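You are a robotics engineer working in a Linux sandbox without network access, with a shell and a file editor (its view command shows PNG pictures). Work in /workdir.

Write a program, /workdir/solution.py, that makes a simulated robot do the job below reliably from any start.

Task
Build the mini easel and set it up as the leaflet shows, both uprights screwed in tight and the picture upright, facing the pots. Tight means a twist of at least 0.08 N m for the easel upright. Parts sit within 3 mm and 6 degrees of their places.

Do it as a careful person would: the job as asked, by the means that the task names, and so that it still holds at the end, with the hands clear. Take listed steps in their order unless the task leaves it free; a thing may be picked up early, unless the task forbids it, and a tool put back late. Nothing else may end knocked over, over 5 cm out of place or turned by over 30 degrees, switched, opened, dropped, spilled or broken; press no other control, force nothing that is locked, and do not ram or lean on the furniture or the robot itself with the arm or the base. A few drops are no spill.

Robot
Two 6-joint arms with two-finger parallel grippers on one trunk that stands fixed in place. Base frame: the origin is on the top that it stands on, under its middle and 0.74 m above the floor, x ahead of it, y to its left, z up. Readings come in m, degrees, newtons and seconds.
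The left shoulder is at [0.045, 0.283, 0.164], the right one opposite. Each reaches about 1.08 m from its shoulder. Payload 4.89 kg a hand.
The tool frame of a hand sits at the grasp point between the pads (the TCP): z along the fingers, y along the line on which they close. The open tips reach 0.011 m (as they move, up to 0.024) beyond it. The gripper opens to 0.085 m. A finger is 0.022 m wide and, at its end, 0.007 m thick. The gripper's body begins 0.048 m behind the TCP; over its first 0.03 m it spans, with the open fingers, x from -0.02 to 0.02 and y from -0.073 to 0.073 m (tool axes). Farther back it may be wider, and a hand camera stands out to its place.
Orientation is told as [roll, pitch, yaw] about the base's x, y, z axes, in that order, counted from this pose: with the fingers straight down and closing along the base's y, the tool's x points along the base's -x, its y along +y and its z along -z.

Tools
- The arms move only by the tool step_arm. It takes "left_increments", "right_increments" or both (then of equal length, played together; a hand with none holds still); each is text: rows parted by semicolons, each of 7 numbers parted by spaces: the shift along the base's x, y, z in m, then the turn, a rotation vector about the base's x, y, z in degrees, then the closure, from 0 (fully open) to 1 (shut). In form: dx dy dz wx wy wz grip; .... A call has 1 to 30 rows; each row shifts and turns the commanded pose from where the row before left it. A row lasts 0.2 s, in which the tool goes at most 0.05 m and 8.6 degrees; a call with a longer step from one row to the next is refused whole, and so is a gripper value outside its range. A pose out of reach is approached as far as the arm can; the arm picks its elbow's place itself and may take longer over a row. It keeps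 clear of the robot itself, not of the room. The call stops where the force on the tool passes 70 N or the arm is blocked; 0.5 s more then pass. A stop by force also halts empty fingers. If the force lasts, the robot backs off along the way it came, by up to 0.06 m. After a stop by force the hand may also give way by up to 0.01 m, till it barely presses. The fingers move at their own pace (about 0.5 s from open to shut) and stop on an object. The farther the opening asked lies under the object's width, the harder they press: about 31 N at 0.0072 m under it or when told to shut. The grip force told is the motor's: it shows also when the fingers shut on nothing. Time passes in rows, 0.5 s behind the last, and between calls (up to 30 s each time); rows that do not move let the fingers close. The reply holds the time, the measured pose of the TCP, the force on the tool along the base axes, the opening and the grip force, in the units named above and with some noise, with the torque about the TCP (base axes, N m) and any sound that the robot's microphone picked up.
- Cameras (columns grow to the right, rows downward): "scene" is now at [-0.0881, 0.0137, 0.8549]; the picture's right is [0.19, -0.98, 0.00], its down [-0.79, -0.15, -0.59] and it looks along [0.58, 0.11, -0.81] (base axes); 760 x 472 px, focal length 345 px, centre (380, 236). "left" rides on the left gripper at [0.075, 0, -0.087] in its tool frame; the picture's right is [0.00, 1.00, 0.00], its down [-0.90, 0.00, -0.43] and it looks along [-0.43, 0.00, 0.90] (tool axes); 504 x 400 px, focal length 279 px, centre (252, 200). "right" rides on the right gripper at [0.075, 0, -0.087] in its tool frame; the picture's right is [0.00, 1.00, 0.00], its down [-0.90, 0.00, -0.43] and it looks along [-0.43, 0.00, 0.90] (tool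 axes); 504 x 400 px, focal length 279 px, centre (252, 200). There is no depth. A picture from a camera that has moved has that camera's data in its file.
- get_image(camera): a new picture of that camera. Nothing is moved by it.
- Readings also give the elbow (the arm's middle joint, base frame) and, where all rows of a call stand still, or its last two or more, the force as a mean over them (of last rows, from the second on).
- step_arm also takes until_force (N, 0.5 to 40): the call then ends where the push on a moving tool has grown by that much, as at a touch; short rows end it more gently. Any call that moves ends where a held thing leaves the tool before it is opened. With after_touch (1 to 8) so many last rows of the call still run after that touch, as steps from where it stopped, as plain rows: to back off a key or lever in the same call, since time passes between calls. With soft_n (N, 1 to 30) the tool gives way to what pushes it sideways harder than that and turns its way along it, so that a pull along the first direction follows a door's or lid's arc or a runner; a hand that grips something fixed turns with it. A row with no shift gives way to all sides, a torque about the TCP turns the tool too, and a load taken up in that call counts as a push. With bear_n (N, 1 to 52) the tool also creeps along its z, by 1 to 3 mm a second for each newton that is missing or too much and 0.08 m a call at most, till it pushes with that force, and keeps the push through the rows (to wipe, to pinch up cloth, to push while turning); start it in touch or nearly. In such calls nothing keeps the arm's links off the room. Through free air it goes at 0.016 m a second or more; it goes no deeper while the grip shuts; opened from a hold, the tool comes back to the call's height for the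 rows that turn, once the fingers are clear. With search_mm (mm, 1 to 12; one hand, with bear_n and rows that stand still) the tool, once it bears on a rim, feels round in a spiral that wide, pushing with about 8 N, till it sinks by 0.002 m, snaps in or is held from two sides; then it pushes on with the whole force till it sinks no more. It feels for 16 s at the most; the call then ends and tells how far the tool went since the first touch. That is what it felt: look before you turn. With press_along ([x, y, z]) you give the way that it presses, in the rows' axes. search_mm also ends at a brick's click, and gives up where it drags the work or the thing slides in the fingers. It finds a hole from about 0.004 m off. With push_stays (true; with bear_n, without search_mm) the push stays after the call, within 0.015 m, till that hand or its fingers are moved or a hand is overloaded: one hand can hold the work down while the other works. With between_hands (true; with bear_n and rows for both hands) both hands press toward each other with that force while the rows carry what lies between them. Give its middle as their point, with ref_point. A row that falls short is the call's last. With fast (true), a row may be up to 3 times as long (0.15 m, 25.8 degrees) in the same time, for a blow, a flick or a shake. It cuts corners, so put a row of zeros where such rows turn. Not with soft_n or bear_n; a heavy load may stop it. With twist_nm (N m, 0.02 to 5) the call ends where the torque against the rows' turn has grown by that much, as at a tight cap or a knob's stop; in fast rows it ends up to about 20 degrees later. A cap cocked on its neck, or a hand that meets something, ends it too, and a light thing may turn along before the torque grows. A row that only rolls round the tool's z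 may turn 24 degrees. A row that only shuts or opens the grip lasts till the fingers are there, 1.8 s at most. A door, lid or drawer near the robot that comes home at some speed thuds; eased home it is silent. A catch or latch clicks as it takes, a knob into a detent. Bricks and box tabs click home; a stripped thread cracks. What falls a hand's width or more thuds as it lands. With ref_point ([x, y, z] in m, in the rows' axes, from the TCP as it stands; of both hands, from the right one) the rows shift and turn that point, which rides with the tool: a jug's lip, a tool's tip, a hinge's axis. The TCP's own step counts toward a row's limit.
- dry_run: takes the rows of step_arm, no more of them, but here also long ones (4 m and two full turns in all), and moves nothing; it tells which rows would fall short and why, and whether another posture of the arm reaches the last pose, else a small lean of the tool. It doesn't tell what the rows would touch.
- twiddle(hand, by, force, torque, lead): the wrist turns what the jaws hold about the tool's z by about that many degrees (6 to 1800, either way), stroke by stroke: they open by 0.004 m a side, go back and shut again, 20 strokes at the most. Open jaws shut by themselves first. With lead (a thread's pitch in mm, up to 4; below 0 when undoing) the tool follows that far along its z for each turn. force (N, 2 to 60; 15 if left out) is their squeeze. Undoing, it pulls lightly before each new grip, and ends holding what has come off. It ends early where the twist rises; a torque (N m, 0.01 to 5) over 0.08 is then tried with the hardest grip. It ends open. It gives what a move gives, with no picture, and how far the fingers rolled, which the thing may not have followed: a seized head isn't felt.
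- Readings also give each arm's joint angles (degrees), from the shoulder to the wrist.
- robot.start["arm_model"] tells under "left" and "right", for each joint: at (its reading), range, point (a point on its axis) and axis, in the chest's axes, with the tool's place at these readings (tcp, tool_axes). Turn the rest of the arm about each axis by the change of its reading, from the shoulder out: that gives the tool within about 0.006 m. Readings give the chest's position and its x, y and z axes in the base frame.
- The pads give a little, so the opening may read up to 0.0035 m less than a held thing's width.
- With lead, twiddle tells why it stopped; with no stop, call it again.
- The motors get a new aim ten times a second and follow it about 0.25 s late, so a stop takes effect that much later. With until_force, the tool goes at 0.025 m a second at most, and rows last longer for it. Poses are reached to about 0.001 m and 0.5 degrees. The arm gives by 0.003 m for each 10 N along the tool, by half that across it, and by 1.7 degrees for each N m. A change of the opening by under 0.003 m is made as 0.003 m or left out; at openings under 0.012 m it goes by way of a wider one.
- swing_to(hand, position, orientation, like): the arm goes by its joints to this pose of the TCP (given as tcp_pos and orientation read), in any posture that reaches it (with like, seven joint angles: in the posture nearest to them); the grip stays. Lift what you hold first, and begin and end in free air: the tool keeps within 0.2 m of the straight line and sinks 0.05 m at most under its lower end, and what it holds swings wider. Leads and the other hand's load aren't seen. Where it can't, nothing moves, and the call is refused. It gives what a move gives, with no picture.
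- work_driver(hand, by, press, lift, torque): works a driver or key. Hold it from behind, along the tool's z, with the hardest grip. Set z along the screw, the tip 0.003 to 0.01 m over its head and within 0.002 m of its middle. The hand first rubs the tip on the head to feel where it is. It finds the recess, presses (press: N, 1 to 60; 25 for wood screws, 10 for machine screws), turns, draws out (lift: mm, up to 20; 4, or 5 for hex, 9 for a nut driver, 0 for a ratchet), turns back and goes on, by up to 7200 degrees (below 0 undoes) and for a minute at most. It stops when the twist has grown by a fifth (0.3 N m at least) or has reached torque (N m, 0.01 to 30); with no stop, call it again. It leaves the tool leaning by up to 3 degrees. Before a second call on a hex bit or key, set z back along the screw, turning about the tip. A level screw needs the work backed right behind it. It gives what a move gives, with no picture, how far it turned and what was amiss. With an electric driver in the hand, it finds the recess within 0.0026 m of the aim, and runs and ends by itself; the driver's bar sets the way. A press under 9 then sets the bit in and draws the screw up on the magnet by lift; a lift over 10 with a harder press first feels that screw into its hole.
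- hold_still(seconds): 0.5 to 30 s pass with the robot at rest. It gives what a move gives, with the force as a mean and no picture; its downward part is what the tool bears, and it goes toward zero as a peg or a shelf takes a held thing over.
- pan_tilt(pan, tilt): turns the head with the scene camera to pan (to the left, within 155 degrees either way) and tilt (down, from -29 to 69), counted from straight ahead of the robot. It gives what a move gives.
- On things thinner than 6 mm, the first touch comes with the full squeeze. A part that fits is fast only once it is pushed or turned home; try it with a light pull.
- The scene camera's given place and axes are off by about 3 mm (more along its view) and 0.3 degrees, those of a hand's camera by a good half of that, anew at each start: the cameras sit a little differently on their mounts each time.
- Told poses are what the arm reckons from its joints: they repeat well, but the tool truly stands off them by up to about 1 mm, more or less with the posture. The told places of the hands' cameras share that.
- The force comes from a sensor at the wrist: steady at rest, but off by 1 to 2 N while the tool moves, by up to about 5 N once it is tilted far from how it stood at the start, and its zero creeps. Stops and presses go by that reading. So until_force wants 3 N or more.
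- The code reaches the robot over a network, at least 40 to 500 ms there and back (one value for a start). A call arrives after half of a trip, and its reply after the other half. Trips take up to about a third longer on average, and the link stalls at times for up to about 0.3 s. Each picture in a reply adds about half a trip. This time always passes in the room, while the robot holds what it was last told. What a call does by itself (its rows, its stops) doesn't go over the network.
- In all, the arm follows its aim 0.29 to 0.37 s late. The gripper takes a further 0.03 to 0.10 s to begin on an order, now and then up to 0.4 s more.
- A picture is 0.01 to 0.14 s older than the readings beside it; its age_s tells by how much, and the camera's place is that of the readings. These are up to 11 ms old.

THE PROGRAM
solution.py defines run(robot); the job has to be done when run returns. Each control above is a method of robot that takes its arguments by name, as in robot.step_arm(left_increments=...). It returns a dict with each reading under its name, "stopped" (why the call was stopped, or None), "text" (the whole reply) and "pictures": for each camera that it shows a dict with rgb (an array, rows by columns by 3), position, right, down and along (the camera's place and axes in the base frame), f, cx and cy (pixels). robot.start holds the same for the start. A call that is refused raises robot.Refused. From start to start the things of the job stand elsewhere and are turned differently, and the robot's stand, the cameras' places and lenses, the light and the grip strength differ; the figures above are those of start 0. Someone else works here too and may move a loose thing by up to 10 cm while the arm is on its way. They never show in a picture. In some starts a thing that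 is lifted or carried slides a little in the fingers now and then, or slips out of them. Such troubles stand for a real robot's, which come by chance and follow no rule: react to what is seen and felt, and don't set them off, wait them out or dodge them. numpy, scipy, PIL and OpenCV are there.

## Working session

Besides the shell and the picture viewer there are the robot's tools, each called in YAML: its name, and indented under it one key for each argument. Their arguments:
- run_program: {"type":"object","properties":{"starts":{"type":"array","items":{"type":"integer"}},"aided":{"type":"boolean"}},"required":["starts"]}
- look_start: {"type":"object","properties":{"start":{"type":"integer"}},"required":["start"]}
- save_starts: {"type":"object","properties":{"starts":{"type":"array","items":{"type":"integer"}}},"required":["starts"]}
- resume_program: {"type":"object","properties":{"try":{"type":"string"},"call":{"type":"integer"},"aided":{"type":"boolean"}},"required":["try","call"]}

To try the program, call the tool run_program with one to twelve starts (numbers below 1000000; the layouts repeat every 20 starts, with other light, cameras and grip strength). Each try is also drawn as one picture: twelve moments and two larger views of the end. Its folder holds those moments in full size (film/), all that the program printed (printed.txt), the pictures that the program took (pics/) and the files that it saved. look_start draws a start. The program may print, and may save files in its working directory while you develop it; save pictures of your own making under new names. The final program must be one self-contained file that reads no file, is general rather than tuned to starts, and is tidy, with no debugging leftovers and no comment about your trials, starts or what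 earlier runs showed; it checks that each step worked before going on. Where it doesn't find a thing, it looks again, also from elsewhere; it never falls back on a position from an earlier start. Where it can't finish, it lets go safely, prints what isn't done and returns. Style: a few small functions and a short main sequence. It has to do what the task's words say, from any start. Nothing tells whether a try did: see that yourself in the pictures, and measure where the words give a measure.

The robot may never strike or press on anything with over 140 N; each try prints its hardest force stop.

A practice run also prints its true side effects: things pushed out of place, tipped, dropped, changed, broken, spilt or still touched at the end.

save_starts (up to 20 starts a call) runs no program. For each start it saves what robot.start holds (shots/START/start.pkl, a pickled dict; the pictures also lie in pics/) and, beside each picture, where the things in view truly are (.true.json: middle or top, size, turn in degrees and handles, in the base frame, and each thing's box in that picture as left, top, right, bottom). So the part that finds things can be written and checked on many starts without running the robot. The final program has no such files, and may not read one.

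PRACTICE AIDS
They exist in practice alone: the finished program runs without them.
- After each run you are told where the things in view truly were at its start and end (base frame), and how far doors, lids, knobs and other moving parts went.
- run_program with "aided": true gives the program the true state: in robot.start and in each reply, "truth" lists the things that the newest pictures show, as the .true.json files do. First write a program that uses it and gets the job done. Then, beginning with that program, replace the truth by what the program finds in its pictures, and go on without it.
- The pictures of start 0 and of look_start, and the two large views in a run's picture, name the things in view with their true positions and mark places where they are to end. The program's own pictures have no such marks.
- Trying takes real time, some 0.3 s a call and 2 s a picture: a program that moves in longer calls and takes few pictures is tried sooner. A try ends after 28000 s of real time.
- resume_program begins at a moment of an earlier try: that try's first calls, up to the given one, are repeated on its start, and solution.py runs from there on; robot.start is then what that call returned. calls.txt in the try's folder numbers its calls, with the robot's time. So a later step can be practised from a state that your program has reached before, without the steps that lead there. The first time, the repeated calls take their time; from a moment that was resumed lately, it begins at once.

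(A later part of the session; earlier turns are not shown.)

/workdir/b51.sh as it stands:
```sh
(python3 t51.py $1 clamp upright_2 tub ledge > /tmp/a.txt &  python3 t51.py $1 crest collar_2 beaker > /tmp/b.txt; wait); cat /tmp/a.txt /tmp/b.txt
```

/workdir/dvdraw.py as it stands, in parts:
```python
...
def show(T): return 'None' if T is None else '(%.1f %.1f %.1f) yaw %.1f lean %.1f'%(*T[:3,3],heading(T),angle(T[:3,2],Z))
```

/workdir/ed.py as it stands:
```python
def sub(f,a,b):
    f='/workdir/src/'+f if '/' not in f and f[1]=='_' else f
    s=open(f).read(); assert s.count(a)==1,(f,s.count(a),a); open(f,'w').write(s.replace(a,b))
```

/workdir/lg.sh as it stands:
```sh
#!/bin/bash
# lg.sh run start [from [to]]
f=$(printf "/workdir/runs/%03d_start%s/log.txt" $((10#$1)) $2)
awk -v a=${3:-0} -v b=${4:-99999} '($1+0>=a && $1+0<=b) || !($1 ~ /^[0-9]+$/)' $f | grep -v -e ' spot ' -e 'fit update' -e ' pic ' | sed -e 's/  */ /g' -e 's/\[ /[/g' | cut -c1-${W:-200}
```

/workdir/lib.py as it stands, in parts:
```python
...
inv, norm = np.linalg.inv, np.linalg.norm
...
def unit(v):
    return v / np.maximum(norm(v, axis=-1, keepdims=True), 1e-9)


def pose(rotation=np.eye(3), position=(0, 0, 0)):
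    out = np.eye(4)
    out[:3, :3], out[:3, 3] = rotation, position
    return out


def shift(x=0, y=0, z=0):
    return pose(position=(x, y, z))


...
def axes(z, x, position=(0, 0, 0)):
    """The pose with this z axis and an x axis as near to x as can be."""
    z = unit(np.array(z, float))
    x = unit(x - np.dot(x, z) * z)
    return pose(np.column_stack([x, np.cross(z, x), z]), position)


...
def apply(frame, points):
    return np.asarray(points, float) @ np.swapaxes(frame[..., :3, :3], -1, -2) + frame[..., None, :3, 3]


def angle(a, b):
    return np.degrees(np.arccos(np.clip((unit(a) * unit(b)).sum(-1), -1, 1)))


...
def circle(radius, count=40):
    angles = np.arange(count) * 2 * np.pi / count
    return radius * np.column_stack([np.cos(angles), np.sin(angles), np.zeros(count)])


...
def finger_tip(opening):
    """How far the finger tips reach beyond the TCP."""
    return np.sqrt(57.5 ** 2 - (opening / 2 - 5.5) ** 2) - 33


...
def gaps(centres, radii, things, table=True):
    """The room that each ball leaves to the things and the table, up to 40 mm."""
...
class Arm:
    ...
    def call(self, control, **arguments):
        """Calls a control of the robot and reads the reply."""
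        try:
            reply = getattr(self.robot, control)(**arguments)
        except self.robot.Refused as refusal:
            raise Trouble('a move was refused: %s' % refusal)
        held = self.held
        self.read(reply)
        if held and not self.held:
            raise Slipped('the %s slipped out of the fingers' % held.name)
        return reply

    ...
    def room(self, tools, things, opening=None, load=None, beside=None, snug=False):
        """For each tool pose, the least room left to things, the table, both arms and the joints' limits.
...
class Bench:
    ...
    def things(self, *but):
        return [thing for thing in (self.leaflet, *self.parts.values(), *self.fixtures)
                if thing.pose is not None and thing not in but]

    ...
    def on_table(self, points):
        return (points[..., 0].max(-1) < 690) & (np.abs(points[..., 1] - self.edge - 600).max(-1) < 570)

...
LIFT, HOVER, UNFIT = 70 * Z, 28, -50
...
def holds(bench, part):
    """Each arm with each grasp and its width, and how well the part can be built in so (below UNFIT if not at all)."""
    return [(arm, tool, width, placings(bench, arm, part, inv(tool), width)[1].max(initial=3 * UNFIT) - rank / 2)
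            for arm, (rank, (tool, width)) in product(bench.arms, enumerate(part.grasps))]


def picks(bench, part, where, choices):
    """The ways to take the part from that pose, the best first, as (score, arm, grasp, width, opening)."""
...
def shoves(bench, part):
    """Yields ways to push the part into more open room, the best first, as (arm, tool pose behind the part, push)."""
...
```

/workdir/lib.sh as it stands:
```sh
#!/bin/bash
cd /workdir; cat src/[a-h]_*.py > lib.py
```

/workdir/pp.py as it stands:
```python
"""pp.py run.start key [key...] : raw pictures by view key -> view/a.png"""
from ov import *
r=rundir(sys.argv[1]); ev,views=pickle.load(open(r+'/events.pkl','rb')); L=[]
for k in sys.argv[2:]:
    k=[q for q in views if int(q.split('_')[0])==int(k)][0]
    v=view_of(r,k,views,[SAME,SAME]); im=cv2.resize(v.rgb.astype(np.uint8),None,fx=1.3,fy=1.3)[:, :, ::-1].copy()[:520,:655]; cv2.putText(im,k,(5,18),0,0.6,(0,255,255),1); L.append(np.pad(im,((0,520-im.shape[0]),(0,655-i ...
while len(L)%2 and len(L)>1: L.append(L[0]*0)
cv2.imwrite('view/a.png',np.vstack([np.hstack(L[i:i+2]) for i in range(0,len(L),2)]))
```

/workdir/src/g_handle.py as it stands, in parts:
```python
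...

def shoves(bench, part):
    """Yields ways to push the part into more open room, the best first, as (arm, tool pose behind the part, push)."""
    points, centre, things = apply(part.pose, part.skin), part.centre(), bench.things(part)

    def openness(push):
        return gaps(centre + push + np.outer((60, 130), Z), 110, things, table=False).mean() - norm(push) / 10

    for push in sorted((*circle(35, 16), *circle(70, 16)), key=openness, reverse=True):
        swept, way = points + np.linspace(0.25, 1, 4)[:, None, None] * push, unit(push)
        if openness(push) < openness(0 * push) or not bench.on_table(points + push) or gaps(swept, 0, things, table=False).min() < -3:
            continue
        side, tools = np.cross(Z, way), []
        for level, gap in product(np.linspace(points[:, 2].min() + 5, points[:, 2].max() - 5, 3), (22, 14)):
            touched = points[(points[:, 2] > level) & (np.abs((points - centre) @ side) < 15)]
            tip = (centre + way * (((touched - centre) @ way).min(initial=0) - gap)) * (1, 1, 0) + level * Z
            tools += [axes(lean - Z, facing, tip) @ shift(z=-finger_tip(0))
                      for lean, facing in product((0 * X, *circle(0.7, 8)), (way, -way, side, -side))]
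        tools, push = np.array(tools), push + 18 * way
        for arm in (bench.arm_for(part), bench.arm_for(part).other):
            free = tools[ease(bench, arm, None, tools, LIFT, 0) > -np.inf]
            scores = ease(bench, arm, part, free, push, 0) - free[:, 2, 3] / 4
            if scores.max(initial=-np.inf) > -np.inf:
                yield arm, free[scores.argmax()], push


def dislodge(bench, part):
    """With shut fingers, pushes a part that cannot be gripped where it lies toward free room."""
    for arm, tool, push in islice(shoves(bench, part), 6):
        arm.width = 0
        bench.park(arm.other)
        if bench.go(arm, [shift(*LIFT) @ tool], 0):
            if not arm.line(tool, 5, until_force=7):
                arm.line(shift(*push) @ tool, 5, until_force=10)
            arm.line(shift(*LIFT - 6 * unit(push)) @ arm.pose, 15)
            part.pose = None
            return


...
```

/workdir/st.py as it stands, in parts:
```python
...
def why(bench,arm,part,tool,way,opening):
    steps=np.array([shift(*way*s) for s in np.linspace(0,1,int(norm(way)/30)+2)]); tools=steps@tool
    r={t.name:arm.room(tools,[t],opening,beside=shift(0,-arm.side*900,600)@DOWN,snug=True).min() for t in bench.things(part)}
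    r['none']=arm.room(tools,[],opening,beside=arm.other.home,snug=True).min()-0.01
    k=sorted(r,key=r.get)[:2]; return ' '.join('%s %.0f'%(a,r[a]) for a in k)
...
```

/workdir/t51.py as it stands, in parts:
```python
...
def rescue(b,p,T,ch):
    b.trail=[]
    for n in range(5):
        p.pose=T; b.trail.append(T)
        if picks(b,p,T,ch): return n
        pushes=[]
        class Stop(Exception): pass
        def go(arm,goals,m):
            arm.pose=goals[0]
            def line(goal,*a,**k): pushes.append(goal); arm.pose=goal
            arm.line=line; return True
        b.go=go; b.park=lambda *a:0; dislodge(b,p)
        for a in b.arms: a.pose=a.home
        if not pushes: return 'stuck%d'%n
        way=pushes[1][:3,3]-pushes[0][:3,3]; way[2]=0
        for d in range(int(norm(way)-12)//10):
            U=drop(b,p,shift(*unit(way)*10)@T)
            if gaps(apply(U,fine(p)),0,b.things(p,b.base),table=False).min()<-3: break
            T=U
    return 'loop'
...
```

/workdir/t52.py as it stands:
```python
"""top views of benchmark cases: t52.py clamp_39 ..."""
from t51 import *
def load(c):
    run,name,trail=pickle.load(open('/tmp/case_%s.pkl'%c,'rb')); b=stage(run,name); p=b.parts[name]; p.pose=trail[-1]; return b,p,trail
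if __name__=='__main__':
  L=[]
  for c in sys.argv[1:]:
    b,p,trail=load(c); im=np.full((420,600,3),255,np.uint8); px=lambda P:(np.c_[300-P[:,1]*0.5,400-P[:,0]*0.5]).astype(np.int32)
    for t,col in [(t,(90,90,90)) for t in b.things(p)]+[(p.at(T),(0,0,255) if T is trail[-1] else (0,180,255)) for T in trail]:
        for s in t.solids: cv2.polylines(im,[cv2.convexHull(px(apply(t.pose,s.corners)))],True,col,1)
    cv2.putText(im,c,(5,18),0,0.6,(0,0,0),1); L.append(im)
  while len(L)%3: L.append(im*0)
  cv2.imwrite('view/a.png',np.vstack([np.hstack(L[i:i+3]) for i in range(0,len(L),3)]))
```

View /workdir/view/a.png

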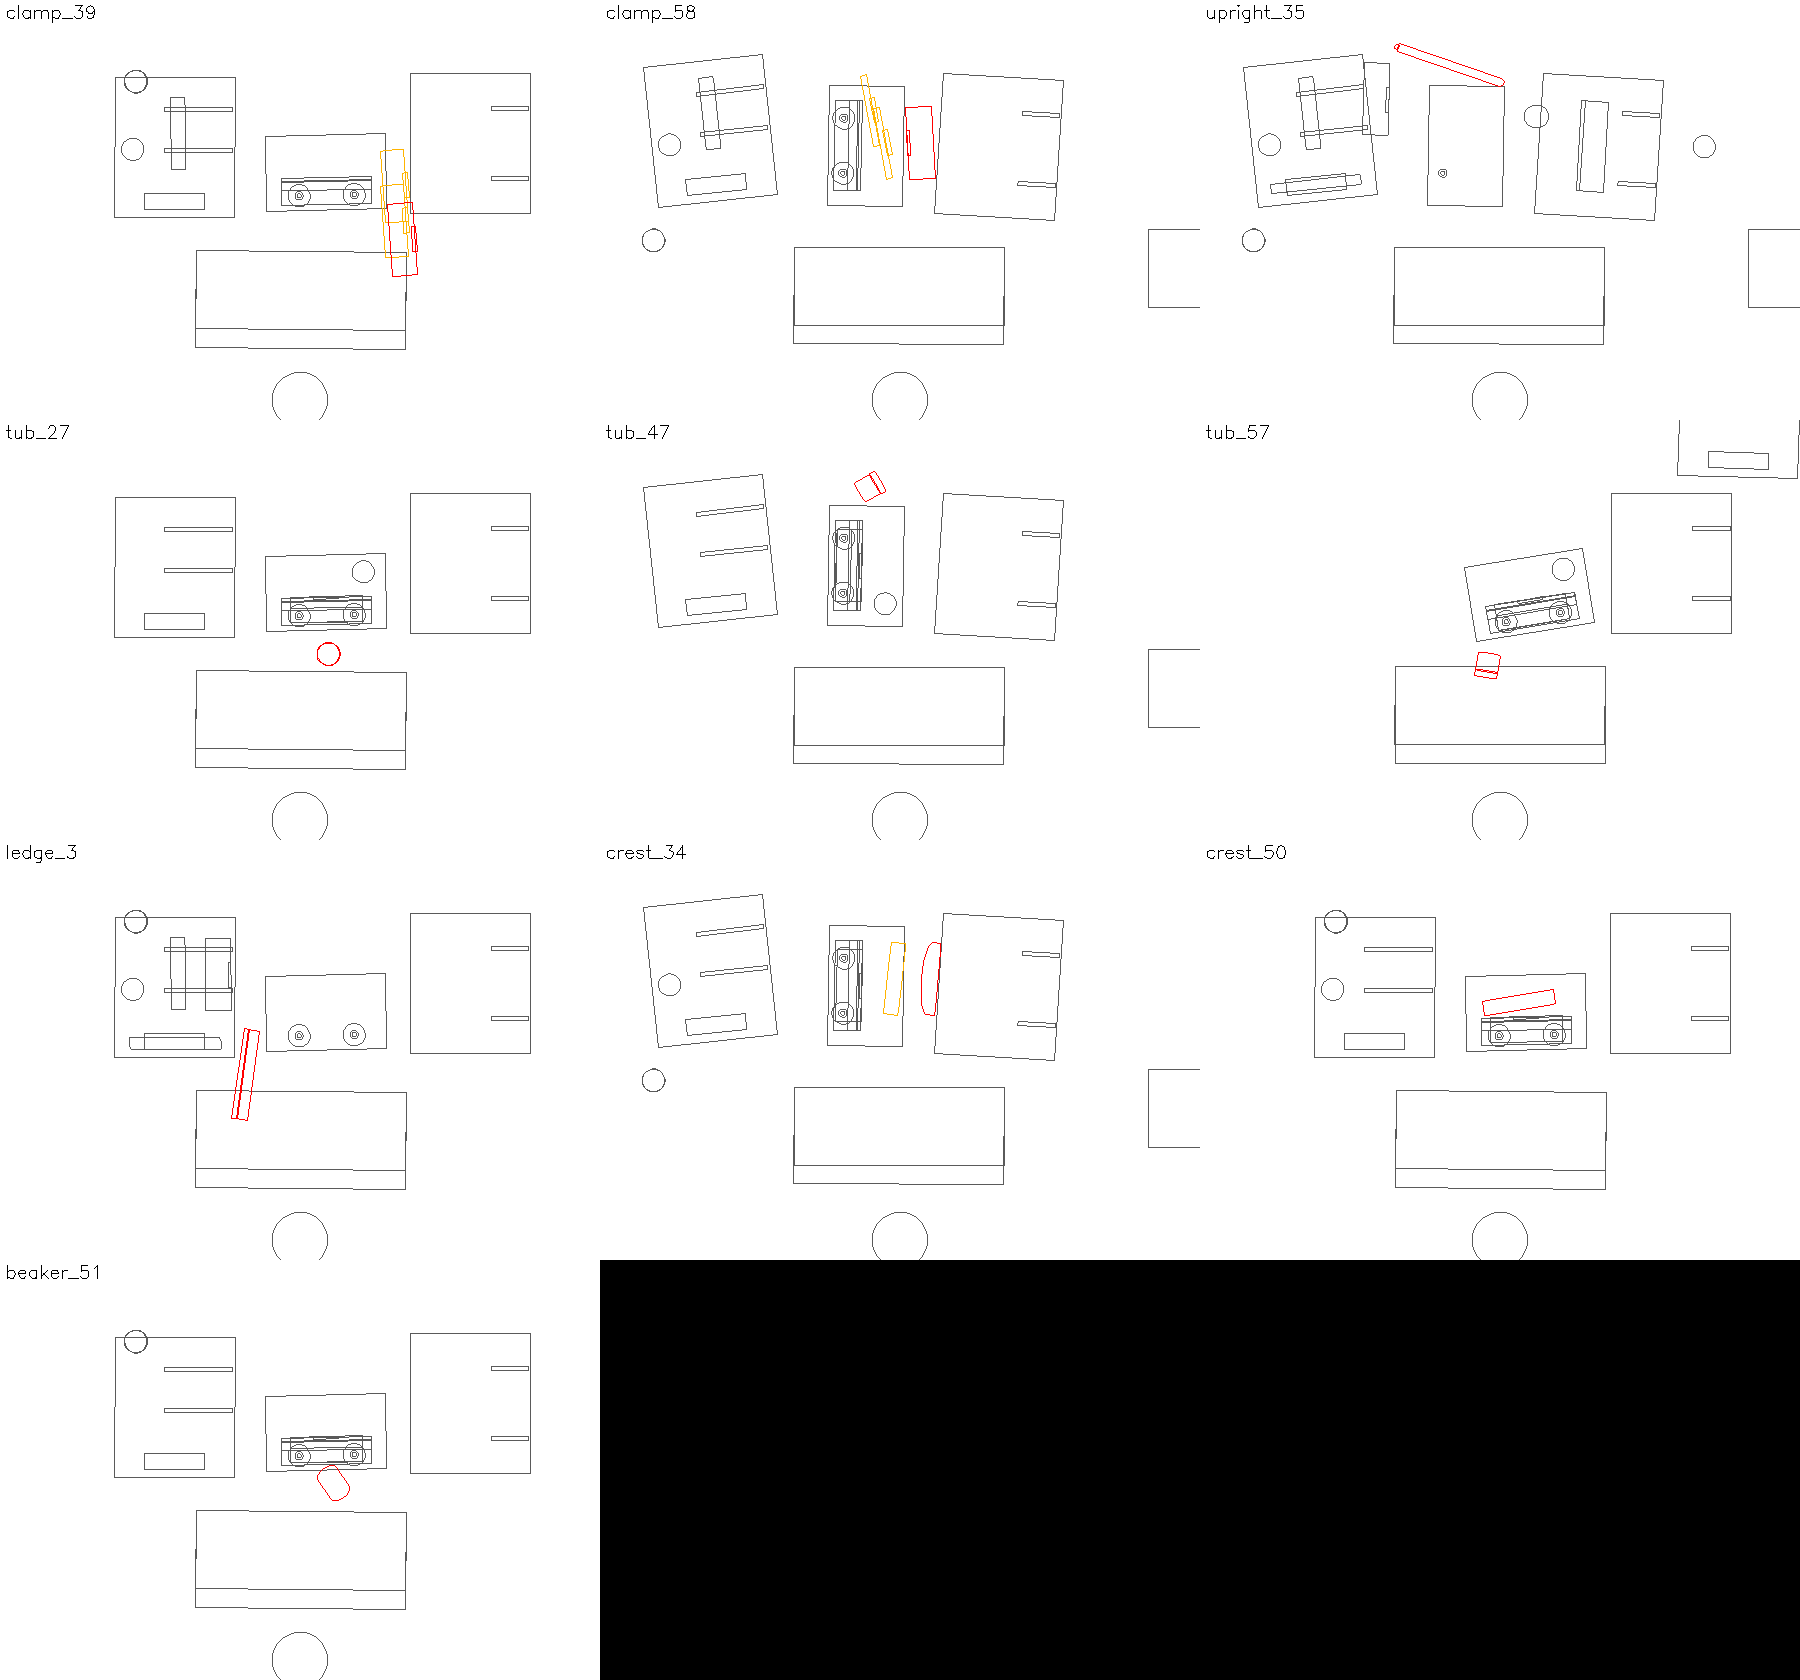

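```bash
cd /workdir; cat > t53.py <<'E'
from t52 import *
for c in sys.argv[1:]:
    b,p,trail=load(c); print(c,show(p.pose)); out=[]
    for arm in b.arms:
        for gi,(tool,width) in enumerate(p.grasps):
            pk=p.pose@p.twins@tool; pk=pk[pk[:,2,2]<-0.25]
            for t in pk:
                r=arm.room(np.array([shift(*LIFT*s) for s in np.linspace(0,1,4)])@t,b.things(p),width+10,beside=arm.other.home,snug=True).min(); out.append((r,arm,gi,t,width))
    for r,arm,gi,t,w in sorted(out,key=lambda o:-o[0])[:4]: print('   ',arm.name,gi,'tilt %.0f'%angle(t[:3,2],-Z),why(b,arm,p,t,LIFT,w+10))
E
python3 t53.py clamp_58 upright_35 tub_47 crest_34 crest_50 tub_27 ledge_3
```

```text
clamp_58 (514.9 -51.3 2.4) yaw -177.5 lean 9.8
    right 13 tilt 22 base -11 none 4
    right 18 tilt 22 base -11 none 4
    right 8 tilt 22 base -12 none 4
    right 17 tilt 22 base -12 none 4
upright_35 (704.8 203.2 8.0) yaw 161.1 lean 90.0
    left 2 tilt 7 none -3 leaflet -3
    left 4 tilt 7 none -3 leaflet -3
    left 6 tilt 7 none -3 leaflet -3
    left 8 tilt 7 none -3 leaflet -3
tub_47 (654.6 79.7 21.9) yaw -139.4 lean 88.3
    right 7 tilt 6 leaflet -0 base 4
    right 8 tilt 6 leaflet -0 base 4
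    right 2 tilt 73 none -8 leaflet -8
    right 2 tilt 74 none -9 leaflet -9
crest_34 (521.0 -75.4 14.3) yaw 175.0 lean 90.4
    right 19 tilt 0 none 15 leaflet 15
    right 24 tilt 0 none 15 leaflet 15
    right 18 tilt 0 none 15 leaflet 15
    right 25 tilt 0 none 15 leaflet 15
crest_50 (474.8 -38.5 57.9) yaw 99.3 lean 180.0
    left 13 tilt 0 canvas -12 clamp -10
    right 13 tilt 0 canvas -12 clamp -10
    left 14 tilt 30 canvas -13 clamp -8
    left 17 tilt 30 canvas -13 none -6
tub_27 (331.9 -57.1 46.5) yaw -166.0 lean 180.0
    right 9 tilt 50 ledge -6 collar 1 -4
    right 10 tilt 50 ledge -6 collar 1 -4
    left 9 tilt 50 ledge -15 base -8
    left 10 tilt 50 ledge -15 upright 2 -7
ledge_3 (328.7 93.2 18.0) yaw -7.8 lean 90.0
    left 32 tilt 30 canvas -2 upright 2 18
    left 39 tilt 30 canvas -2 none 10
    right 32 tilt 30 canvas -2 upright 2 18
    right 39 tilt 30 canvas -2 upright 2 18
```

```bash
cd /workdir; cat > /tmp/d.py <<'E'
import sys; sys.path.insert(0,'/workdir')
from t52 import *
b,p,trail=load('crest_34'); ch=holds(b,p); print(len(picks(b,p,p.pose,ch)), [round(c[3]) for c in ch])
b,p,trail=load('crest_50'); print([(a.name,push.round()) for a,t,push in islice(shoves(b,p),4)])
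points, centre, things = apply(p.pose, p.skin), p.centre(), b.things(p)
for push in circle(70,16):
    swept= points + np.linspace(0.25, 1, 4)[:, None, None] * push
    print(push.round(), gaps(centre + push + np.outer((60, 130), Z), 110, things, table=False).mean().round(), gaps(swept, 0, things, table=False).min().round(1))
E
python3 /tmp/d.py
```

```text
0 [18, 17, 16, 16, 15, 14, 15, 14, 13, 12, 12, 11, -156, -156, -157, -158, -158, -158, -159, -160, -160, -160, -161, -162, -162, -162, -163, -164, -164, -164, 18, 17, 16, 15, 15, 14, 15, 14, 12, 11, 11, 11, -156, -156, -157, -158, -158, -158, -159, -160, -160, -160, -161, -162, -162, -162, -163, -164, -164, -164]
[]
[70.  0.  0.] -21.0 0.0
[65. 27.  0.] -23.0 0.0
[49. 49.  0.] -30.0 0.0
[27. 65.  0.] -47.0 0.0
[ 0. 70.  0.] -72.0 0.0
[-27.  65.   0.] -97.0 -8.0
[-49.  49.   0.] -117.0 -10.7
[-65.  27.   0.] -104.0 -10.7
[-70.   0.   0.] -95.0 -10.7
[-65. -27.   0.] -100.0 -10.7
[-49. -49.   0.] -115.0 -10.7
[-27. -65.   0.] -100.0 -8.0
[ -0. -70.   0.] -74.0 0.0
[ 27. -65.   0.] -50.0 0.0
[ 49. -49.   0.] -32.0 0.0
[ 65. -27.   0.] -24.0 0.0
```

```bash
cd /workdir; sed -i "s/r={t.name:arm.room/r={t.name+str(round(t.pose[1,3]))*(t.name=='board'):arm.room/" st.py; cat > /tmp/d.py <<'E'
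import sys; sys.path.insert(0,'/workdir')
from t52 import *
b,p,trail=load('crest_50')
points, centre, things = apply(p.pose, p.skin), p.centre(), b.things(p)
for way in (Y,-Y,X):
  side=np.cross(Z,way); level=50;gap=22
  touched = points[(points[:, 2] > level) & (np.abs((points - centre) @ side) < 15)]
  tip = (centre + way * (((touched - centre) @ way).min(initial=0) - gap)) * (1, 1, 0) + level * Z
  print(way,tip)
  for arm in b.arms:
    for lean in (0*X,0.7*X):
      for facing in (way,-way,side,-side):
        t=axes(lean - Z, facing, tip) @ shift(z=-finger_tip(0)) 
        t=axes(-lean - Z, facing, tip) @ shift(z=-finger_tip(0))
        print('  ',arm.name,lean,facing,why(b,arm,None,t,LIFT,0),'|',why(b,arm,p,t,88*way,0))
E
python3 /tmp/d.py
```

```text
[0. 1. 0.] [ 474.77 -133.84   50.  ]
   left [0. 0. 0.] [0. 1. 0.] clamp -15 canvas -13 | clamp -16 canvas -13
   left [0. 0. 0.] [-0. -1. -0.] clamp -15 canvas -13 | clamp -16 canvas -13
   left [0. 0. 0.] [-1.  0.  0.] canvas -24 clamp -15 | canvas -24 upright 1 -20
   left [0. 0. 0.] [ 1. -0. -0.] canvas -25 clamp -17 | canvas -25 clamp -16
   left [0.7 0.  0. ] [0. 1. 0.] leaflet -18 crest 19 | leaflet -18 canvas 28
   left [0.7 0.  0. ] [-0. -1. -0.] leaflet -18 crest 19 | leaflet -18 canvas 28
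   left [0.7 0.  0. ] [-1.  0.  0.] leaflet -18 clamp 7 | leaflet -18 clamp 6
   left [0.7 0.  0. ] [ 1. -0. -0.] leaflet -18 crest 14 | leaflet -18 ledge 35
   right [0. 0. 0.] [0. 1. 0.] clamp -15 canvas -13 | clamp -16 canvas -13
   right [0. 0. 0.] [-0. -1. -0.] clamp -15 canvas -13 | clamp -16 canvas -13
   right [0. 0. 0.] [-1.  0.  0.] canvas -24 clamp -15 | canvas -24 upright 1 -20
   right [0. 0. 0.] [ 1. -0. -0.] canvas -25 clamp -17 | canvas -25 clamp -16
   right [0.7 0.  0. ] [0. 1. 0.] crest 19 clamp 19 | canvas 28 ledge 30
   right [0.7 0.  0. ] [-0. -1. -0.] crest 19 clamp 19 | canvas 28 ledge 30
   right [0.7 0.  0. ] [-1.  0.  0.] clamp 7 crest 14 | clamp 6 canvas 14
   right [0.7 0.  0. ] [ 1. -0. -0.] none 6 leaflet 6 | none 6 leaflet 6
[-0. -1. -0.] [474.77  56.79  50.  ]
   left [0. 0. 0.] [-0. -1. -0.] canvas -5 clamp -4 | clamp -14 canvas -11
   left [0. 0. 0.] [0. 1. 0.] canvas -5 clamp -4 | clamp -14 canvas -11
   left [0. 0. 0.] [1. 0. 0.] canvas -6 clamp -5 | canvas -23 clamp -14
   left [0. 0. 0.] [-1. -0. -0.] clamp -5 canvas -2 | canvas -23 upright 2 -18
   left [0.7 0.  0. ] [-0. -1. -0.] clamp 27 crest 30 | canvas 30 ledge 32
   left [0.7 0.  0. ] [0. 1. 0.] clamp 27 crest 30 | canvas 30 ledge 32
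   left [0.7 0.  0. ] [1. 0. 0.] none 23 leaflet 23 | none 23 leaflet 23
   left [0.7 0.  0. ] [-1. -0. -0.] canvas 23 clamp 26 | clamp 7 canvas 17
   right [0. 0. 0.] [-0. -1. -0.] canvas -5 clamp -4 | clamp -14 canvas -11
   right [0. 0. 0.] [0. 1. 0.] canvas -5 clamp -4 | clamp -14 canvas -11
   right [0. 0. 0.] [1. 0. 0.] canvas -6 clamp -5 | canvas -23 clamp -14
   right [0. 0. 0.] [-1. -0. -0.] clamp -5 canvas -2 | canvas -23 upright 2 -18
   right [0.7 0.  0. ] [-0. -1. -0.] leaflet 13 clamp 27 | leaflet 13 canvas 30
   right [0.7 0.  0. ] [0. 1. 0.] leaflet 13 clamp 27 | leaflet 13 canvas 30
   right [0.7 0.  0. ] [1. 0. 0.] leaflet 13 crest 26 | leaflet 13 none 28
   right [0.7 0.  0. ] [-1. -0. -0.] leaflet 13 canvas 23 | clamp 7 leaflet 13
[1. 0. 0.] [437.01 -38.53  50.  ]
   left [0. 0. 0.] [1. 0. 0.] clamp -48 canvas -43 | clamp -48 canvas -43
   left [0. 0. 0.] [-1. -0. -0.] clamp -48 canvas -43 | clamp -48 canvas -43
   left [0. 0. 0.] [0. 1. 0.] clamp -48 canvas -43 | clamp -48 canvas -43
   left [0. 0. 0.] [-0. -1. -0.] clamp -48 canvas -43 | clamp -48 canvas -43
   left [0.7 0.  0. ] [1. 0. 0.] canvas -28 ledge -22 | leaflet -28 ledge -22
   left [0.7 0.  0. ] [-1. -0. -0.] canvas -28 clamp -22 | leaflet -28 clamp -22
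   left [0.7 0.  0. ] [0. 1. 0.] ledge -25 canvas -21 | leaflet -28 ledge -25
   left [0.7 0.  0. ] [-0. -1. -0.] canvas -21 ledge -17 | leaflet -28 ledge -17
   right [0. 0. 0.] [1. 0. 0.] clamp -48 canvas -43 | clamp -48 canvas -43
   right [0. 0. 0.] [-1. -0. -0.] clamp -48 canvas -43 | clamp -48 canvas -43
   right [0. 0. 0.] [0. 1. 0.] clamp -48 canvas -43 | clamp -48 canvas -43
   right [0. 0. 0.] [-0. -1. -0.] clamp -48 canvas -43 | clamp -48 canvas -43
   right [0.7 0.  0. ] [1. 0. 0.] canvas -28 ledge -22 | ledge -22 canvas 0
   right [0.7 0.  0. ] [-1. -0. -0.] canvas -28 clamp -22 | clamp -22 ledge -22
   right [0.7 0.  0. ] [0. 1. 0.] ledge -25 canvas -21 | ledge -25 canvas -8
   right [0.7 0.  0. ] [-0. -1. -0.] canvas -21 ledge -17 | ledge -17 canvas -8
```

```bash
cd /workdir; cat > /tmp/d.py <<'E'
import sys; sys.path.insert(0,'/workdir')
from t52 import *
import lib
b,p,trail=load('crest_50')
e0=lib.ease
def e(*a):
    r=e0(*a); print(a[1].name,a[4],len(r),np.isfinite(r).sum()); return r
lib.ease=e
print(list(islice(lib.shoves(b,p),1)), b.on_table(apply(p.pose,p.skin)), lib.shoves is shoves)
E
python3 /tmp/d.py | head -40
```

```text
right [ 0.  0. 70.] 216 0
right [88.  0.  0.] 0 0
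left [ 0.  0. 70.] 216 0
left [88.  0.  0.] 0 0
right [ 0.  0. 70.] 216 0
right [81.3  33.68  0.  ] 0 0
left [ 0.  0. 70.] 216 0
left [81.3  33.68  0.  ] 0 0
right [ 0.  0. 70.] 216 0
right [ 81.3  -33.68   0.  ] 0 0
left [ 0.  0. 70.] 216 0
left [ 81.3  -33.68   0.  ] 0 0
right [ 0.  0. 70.] 216 0
right [62.23 62.23  0.  ] 0 0
left [ 0.  0. 70.] 216 0
left [62.23 62.23  0.  ] 0 0
right [ 0.  0. 70.] 216 0
right [ 62.23 -62.23   0.  ] 0 0
left [ 0.  0. 70.] 216 0
left [ 62.23 -62.23   0.  ] 0 0
right [ 0.  0. 70.] 216 0
right [53.  0.  0.] 0 0
left [ 0.  0. 70.] 216 0
left [53.  0.  0.] 0 0
right [ 0.  0. 70.] 216 0
right [48.97 20.28  0.  ] 0 0
left [ 0.  0. 70.] 216 0
left [48.97 20.28  0.  ] 0 0
right [ 0.  0. 70.] 216 0
right [ 48.97 -20.28   0.  ] 0 0
left [ 0.  0. 70.] 216 0
left [ 48.97 -20.28   0.  ] 0 0
right [ 0.  0. 70.] 216 0
right [33.68 81.3   0.  ] 0 0
left [ 0.  0. 70.] 216 0
left [33.68 81.3   0.  ] 0 0
right [ 0.  0. 70.] 216 0
right [37.48 37.48  0.  ] 0 0
left [ 0.  0. 70.] 216 0
left [37.48 37.48  0.  ] 0 0
```

```bash
cd /workdir; python3 /tmp/d.py | tail -42 | awk 'NR%4==1||NR%4==2' | paste - - ; python3 /tmp/d.py | tail -1;  python3 /tmp/d.py | wc -l
```

```text
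left [62.23 62.23  0.  ] 0 0	right [ 0.  0. 70.] 216 0
left [ 62.23 -62.23   0.  ] 0 0	right [ 0.  0. 70.] 216 0
left [53.  0.  0.] 0 0	right [ 0.  0. 70.] 216 0
left [48.97 20.28  0.  ] 0 0	right [ 0.  0. 70.] 216 0
left [ 48.97 -20.28   0.  ] 0 0	right [ 0.  0. 70.] 216 0
left [33.68 81.3   0.  ] 0 0	right [ 0.  0. 70.] 216 0
left [37.48 37.48  0.  ] 0 0	right [ 0.  0. 70.] 216 0
left [ 37.48 -37.48   0.  ] 0 0	right [ 0.  0. 70.] 216 12
left [ 33.68 -81.3    0.  ] 12 0	right [ 0.  0. 70.] 216 0
left [20.28 48.97  0.  ] 0 0	right [ 0.  0. 70.] 216 12
left [ 20.28 -48.97   0.  ] 12 0	[] True True
[] True True
57
```

```bash
cd /workdir; python3 - <<'E'
from ed import sub
sub('g_handle.py', '''def shoves(bench, part):
    """Yields ways to push the part into more open room, the best first, as (arm, tool pose behind the part, push)."""
''', '''def shoves(bench, part, choices):
    """Yields ways to push the part to where it can be gripped, the best first, as (arm, tool pose behind the part, push)."""
''')
sub('g_handle.py', '''    def openness(push):
        return gaps(centre + push + np.outer((60, 130), Z), 110, things, table=False).mean() - norm(push) / 10

    for push in sorted((*circle(35, 16), *circle(70, 16)), key=openness, reverse=True):
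        swept, way = points + np.linspace(0.25, 1, 4)[:, None, None] * push, unit(push)
        if openness(push) < openness(0 * push) or not bench.on_table(points + push) or gaps(swept, 0, things, table=False).min() < -3:
            continue
        side, tools = np.cross(Z, way), []
''', '''    def is_free(push):
        swept = points + np.linspace(0.2, 1, 5)[:, None, None] * push
        return bench.on_table(points + push) and gaps(swept, 0, things, table=False).min() > -3

    def gain(push):
        headroom = gaps(centre + push + np.outer((60, 130), Z), 110, things, table=False).mean()
        return headroom - norm(push) / 5 + 60 * bool(picks(bench, part, shift(*push) @ part.pose, choices))

    for push in sorted(filter(is_free, (*circle(35, 16), *circle(70, 16), *circle(110, 16))), key=gain, reverse=True):
        way, side, tools = unit(push), np.cross(Z, unit(push)), []
''')
sub('g_handle.py','def dislodge(bench, part):','def dislodge(bench, part, choices):')
sub('g_handle.py','islice(shoves(bench, part), 6)','islice(shoves(bench, part, choices), 6)')
sub('g_handle.py','    dislodge(bench, part)\n','    dislodge(bench, part, choices)\n')
E
./lib.sh; sed -i 's/dislodge(b,p)/dislodge(b,p,ch)/' t51.py; ./b51.sh 60
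```

```text
clamp {0: 54, 1: 6} 146 s
   35 29.220 stuck0 centre [161.  36.   8.] x [-0.8  0.2 -0.6] z [-0.3 -1.   0. ]
upright 2 {0: 59, 'stuck0': 1} 53 s
   47 29.220 stuck0 centre [159.  -5.  23.] x [-0.1 -0.1 -1. ] z [ 0.5 -0.9  0. ]
tub {0: 54, 1: 5, 'stuck0': 1} 205 s
ledge {0: 58, 1: 2} 45 s
crest {0: 53, 1: 6, 2: 1} 182 s
collar 2 {0: 60} 67 s
beaker {0: 55, 1: 5} 224 s
```

```bash
cd /workdir; python3 - <<'E'
from ed import sub
sub('g_handle.py', "return bench.on_table(points + push) and gaps(swept", "return bench.on_table(centre + 1.5 * push[None]) and gaps(swept")
E
./lib.sh; cat mk.sh mk2.sh; ls runs | tr '\n' ' ' | tail -c 1500; cat runs/029_start213/calls.txt | sed -n 232,238p | cut -c1-150
```

```text
#!/bin/bash
cd /workdir; ./lib.sh; if [ "$1" = final ]; then cp lib.py solution.py; else cat lib.py src/x_debug.py $1 > solution.py; fi; python -m py_compile solution.py
#!/bin/bash
# mock on the given layouts (default all), two at a time
cd /workdir; ./lib.sh; L=${@:-$(seq 0 19)}; rm -f view/m_*.txt
echo $L | tr ' ' '\n' | OMP_NUM_THREADS=1 OPENBLAS_NUM_THREADS=1 xargs -P2 -I{} sh -c 'python3 mock.py $MOCK {} > view/m_{}.txt 2>&1'
for n in $L; do uniq -c view/m_$n.txt | sed 's/^ *1 //' | cut -c1-220; done
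002_start1 003_start1 004_start12 005_start4 006_start4 007_start4 008_start4 009_start4 010_start4 011_start4 012_start4 013_start100 013_start101 013_start102 013_start103 013_start104 013_start106 014_start100 014_start105 015_start0 015_start11 015_start13 015_start4 016_start0 016_start13 016_start4 017_start13 018_start0 018_start13 018_start4 019_start0 019_start5 020_start20 020_start21 020_start22 020_start23 020_start25 020_start26 020_start27 020_start28 020_start29 020_start30 020_start33 020_start38 021_start21 021_start22 021_start23 021_start25 021_start26 021_start27 021_start28 021_start34 022_start34 023_start40 023_start41 023_start42 023_start43 023_start44 023_start45 023_start46 023_start47 023_start48 023_start49 023_start50 023_start51 025_start40 026_start40 027_start40 027_start46 027_start52 027_start53 027_start54 027_start55 027_start56 027_start57 027_start58 027_start59 028_start200 028_start201 028_start202 028_start203 028_start204 028_start205 028_start206 028_start207 028_start208 028_start209 028_start210 028_start211 029_start212 029_start213 029_start214 029_start215 029_start216 029_start217 029_start218 029_start219 029_start220 029_start221 029_start222 029_start223 232 786.1 s step_arm
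233 788.2 s step_arm
234 792.5 s step_arm
235 792.6 s get_image
236 794.8 s step_arm
237 798.8 s step_arm
238 798.9 s get_image
```

```bash
cd /workdir; grep -h -B1 "TROUBLE.*slipped out" runs/02[0378]*/log.txt runs/029*/log.txt | grep -v "^--" | paste - - | sed 's/ F \[.*TROUBLE the/ /; s/slipped out of the fingers//' | cut -c1-130 | awk '{$1="";$2="";$3="";print}' | sort -k2 | head -90
```

```text
   l <genexpr><aims 13 [563.3 -45.9 327.9] [ 0.4 0.4 -89.6] crest
   l <genexpr><aims 14 [534.9 159.2 184. ] [ 0. 0.3 -28.3] crest
   r <genexpr><aims 17 [ 608.5 -151.9 239. ] [ -0.4 54.7 -28.5] collar 1
   l <genexpr><aims 22 [460.2 75.3 188.5] [ -0.2 -29.9 -125.7] tub
   l <genexpr><aims 27 [424.2 87.5 261.5] [ 0. -15.5 59.8] beaker
   l <genexpr><aims 30 [384.4 103.6 145.6] [ 6.4 -3.8 83.7] clamp
   l <genexpr><aims 7 [469.5 30.4 314.8] [ -0.2 0.1 -98.3] clamp
   r <genexpr><aims 9 [ 482.7 -249.8 287.5] [ 0.2 64.8 -54.8] collar 1
   l <genexpr><aims 9 [582.1 -65.7 329.4] [ 0.3 0. -81.2] clamp
   r _dropping<<genexpr> 1 [ 383.9 -174.3 242.4] [ -0.2 64.4 -31.4] collar 2
   r _dropping<<genexpr> 1 [ 395.4 -103. 311.1] [-0.8 55.2 60. ] collar 2
   r _dropping<<genexpr> 1 [ 402.1 -199.4 255.9] [ -0.5 62. -64.4] ledge
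   r _dropping<<genexpr> 1 [ 406.2 -123.7 297.5] [-0.4 55.1 13. ] collar 2
   r _dropping<<genexpr> 1 [ 462.8 -302.3 163.3] [ -0.4 61.9 -22.5] ledge
   r _dropping<<genexpr> 1 [ 517.6 -264.8 228.4] [ -0.6 65. -33.7] collar 1
   r _dropping<<genexpr> 1 [ 571.5 -254.9 321.3] [ 0.2 23.1 -11. ] collar 1
   l _dropping<<genexpr> 1 [307.3 276.8 116.2] [ 0.2 45. 16.3] tub
   l _dropping<<genexpr> 1 [360.1 -3.9 323.4] [ -0.3 -0.1 -73.9] crest
   l _dropping<<genexpr> 1 [392.9 8.5 288.7] [ 0.3 54.9 -74.2] collar 2
   l _dropping<<genexpr> 1 [414.9 154.8 277.7] [ -0.1 -0.2 -54.4] crest
   l _dropping<<genexpr> 1 [465.2 300.8 349.9] [ -0.5 -30.1 -2.6] beaker
   l _dropping<<genexpr> 1 [492.6 244.3 294.2] [-0.5 0.1 -1.6] clamp
   l _dropping<<genexpr> 1 [501.9 314. 160.8] [ 0.1 1.2 -59.8] tub
   r _dropping<<genexpr> 1 [516.3 -71.1 240.2] [ 0.1 0.2 43.9] ledge
   l _dropping<<genexpr> 1 [521. 130.1 188.6] [ -0.3 -30. -137.9] beaker
   l _dropping<<genexpr> 1 [539.3 106.8 334. ] [ 2.7 3.4 -1.6] clamp
   l _dropping<<genexpr> 1 [541.3 184.2 190.5] [ 0.5 -29.9 -144.2] beaker
   r _dropping<<genexpr> 1 [552.1 19.2 200.2] [ 0. 55. -54.4] collar 2
   l _dropping<<genexpr> 1 [556. 301.8 160.5] [ -6.1 -26.1 -60.8] tub
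   l _dropping<<genexpr> 1 [563.6 -40.3 321.6] [ -0.1 0.2 -86.3] crest
   l _dropping<<genexpr> 1 [571.7 -18.7 279.4] [ 9.4 -1.3 -61.6] clamp
   l _dropping<<genexpr> 1 [571.7 239.5 200.8] [ 0.3 0.3 -35. ] crest
   l _dropping<<genexpr> 1 [593. -23.1 338.1] [-14.3 -3.9 59.9] upright 2
   l _dropping<<genexpr> 1 [594.9 63.3 276.6] [ 0.2 -0.1 -70.5] crest
   r _dropping<<genexpr> 1 [596.1 -76.5 148.2] [ 0.1 55. -53.1] collar 1
   l _dropping<<genexpr> 1 [607.9 342.3 174.7] [ 3.8 -32.4 14.2] tub
   l _dropping<<genexpr> 1 [608.5 143.9 341. ] [ -0.2 -0.1 -68.2] upright 2
   r _dropping<<genexpr> 1 [610.5 -89.5 153.6] [ 0.5 55.2 -63.9] collar 1
   l _dropping<<genexpr> 1 [623.7 219.8 296.1] [-0.1 54.9 36.3] collar 1
   l _dropping<<genexpr> 1 [638.7 117.5 199.2] [ 2.9 2.9 -85.9] clamp
   r _dropping<line<fetch 7 [ 406.7 -124. 87.8] [-0.5 54.9 15.8] collar 2
   l _dropping<line<fetch 7 [388.4 260.8 204.8] [ 0.2 0.3 -89.3] canvas
   l _dropping<line<fetch 7 [526.9 321.3 116.9] [-0.1 -0.1 4.2] crest
   l aim<build_in 15 [597.8 18.8 232.1] [ 0. 0. -48.2] crest
   r aim<build_in 17 [390.9 -19.3 341.8] [ -0.2 -0.1 -78.9] ledge
   r aim<build_in 20 [ 426.9 -192.7 304.2] [ 0.1 0. -38.2] ledge
   l aim<build_in 22 [579. 293.5 221.5] [ 0.4 19.7 6.2] crest
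   r aim<build_in 23 [ 447.8 -138.4 329.6] [ -0.1 -0.2 -41.8] ledge
   l aim<build_in 27 [500.7 276.8 138.5] [ -0.1 -14.7 -33. ] beaker
   l aim<build_in 27 [506.7 239.2 145. ] [ -0.1 -14.7 -48.8] beaker
   r aim<build_in 30 [ 557.1 -264.8 154.2] [18.5 17.6 -2.3] ledge
   l aim<build_in 30 [469.6 187.2 177. ] [ -0.1 -22.5 -86.9] tub
   r line<fetch<build 7 [ 422.6 -501.9 95.8] [ 0.2 64.8 -16.4] collar 1
   r line<fetch<build 7 [ 521.8 -360.8 135.7] [-0.2 0.3 8.9] ledge
   r line<fetch<build 7 [ 526.9 -224.4 108.2] [ -8.5 31.5 -81.4] collar 2
   r line<fetch<build 7 [ 568.6 -276.2 99.5] [ 0.1 61.6 0.9] ledge
   r line<fetch<build 7 [ 578. -332.8 111.9] [-0.3 62.1 -3.5] ledge
   l line<fetch<build 7 [242.3 320.8 114.2] [ 0.1 45. 12.9] tub
   l line<fetch<build 7 [391. 109.7 108.2] [ 6.2 15.8 92.3] clamp
   l line<fetch<build 7 [521. 249.2 120.4] [-0.3 -0.3 -1.4] crest
   l line<fetch<build 7 [565.6 328.6 126.1] [ 0.4 -30.2 -0.9] tub
   l line<fetch<build 7 [575. 187.4 113.1] [-0.1 -0.4 -0.4] crest
   l line<fetch<build 7 [586.5 296.1 107.9] [ 0.2 -0.2 1.7] crest
```

```bash
cd /workdir; n=$(grep "canvas slipped" runs/027_start52/log.txt | awk '{print $1}'); W=170 ./lg.sh 027 52 $((n-5)) $((n+1)) | cut -c1-170; grep "refine canvas" runs/027_start52/log.txt | awk -v n=$n '$1>n+4' | sort -k7 -r | head -3 | cut -c1-160; python3 pp.py 27.52 $((n+6)) $((n+8)) 2>&1 | tail -1; diff <(grep -A1 "Thing('canvas'" old/v027/b_parts.py) <(grep -A1 "Thing('canvas'" src/b_parts.py); ls old/v027
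```

```text
266 808.7 step l _dropping<<genexpr><fetch 27 [388.1 259.4 204.1] [0.1 -0.2 -89.4] F [-0.6 0.2 0.2] op 34.9 
267 808.7 fit find_again canvas ['267_left'] 1.00 0.67 (388.8 248.6 9.7) y90.5 l0.0 moved [0.7 0.4 -0. 0. 0. -0. ] err [0.8 -0.4 0.7] 
267 808.7 fit find_again canvas ['267_left'] 1.00 0.67 (388.8 248.6 9.7) y90.5 l0.0 moved [0. 0. -0. 0. 0. -0.] err [0.8 -0.4 0.7] 
268 810.1 step l _dropping<line<close_in<fetch 3 [388.4 260.5 183. ] [-0.4 -0.1 -89.8] F [0.4 -0.1 1.2] op 34.9 
269 813.5 step l _dropping<close_in<fetch 9 {'until_force': 7} [389. 261.1 134.8] [0. -0.2 -89.3] F [0.2 -0.2 0.7] op 34.9 
270 814.6 step l _dropping<fingers<take<close_in<fe 1 [388.9 261.1 135. ] [0. 0.2 -89.3] F [-0.1 -0.3 0.6] op 17.2 
271 816.5 step l _dropping<line<fetch 7 [388.4 260.8 204.8] [0.2 0.3 -89.3] F [0.6 0.1 -0.1] op 0.0 STOP stopped in row 7 (left hand): the held thing left the tool; 
271 816.5 TROUBLE the canvas slipped out of the fingers
272 820.2 step l _dropping<<genexpr><park 15 [540.9 330. 378.7] [0.2 11.9 0.1] F [-0.5 -1.4 0.5] op 0.0 
394 1142.5   refine canvas ['390_left', '392_left', '394_left'] 0.95 1.79 (185.3 412.4 9.3) y87.7 l90.0 mark 0.50 err [ 0.2 -0.3  0.3]
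394 1142.5   refine canvas ['390_left', '392_left', '394_left'] 0.95 1.79 (185.3 412.4 9.3) y87.7 l90.0 mark 0.50 err [ 0.2 -0.2  0.3]
384 1122.0   refine canvas ['380_left', '382_left', '384_left'] 0.93 1.76 (185.0 412.3 9.1) y87.7 l90.0 mark 0.50 err [-0.  -0.3  0.1]
1,2c1,2
<         Thing('canvas', [Solid(stretcher, 'white')], mark=(0, -9, 35), rests=rolled(90, -90), raised=9,
<               grasps=from_above([-12], 0, 100, 17, (0, 25, -25))),
---
>         Thing('canvas', [Solid(stretcher, 'white')], mark=(0, -9, 35), rests=rolled(90, -90), levels=(7, 26),
>               grasps=from_above([-12], 0, 78, 17, (0, 15, 25)) + from_above([-12], 0, 100, 17, (0, 25, -25))),
a_geo.py
b_parts.py
c_robot.py
d_arm.py
e_see.py
f_bench.py
g_handle.py
h_main.py
x_debug.py
y_drop.py
y_room.py
```

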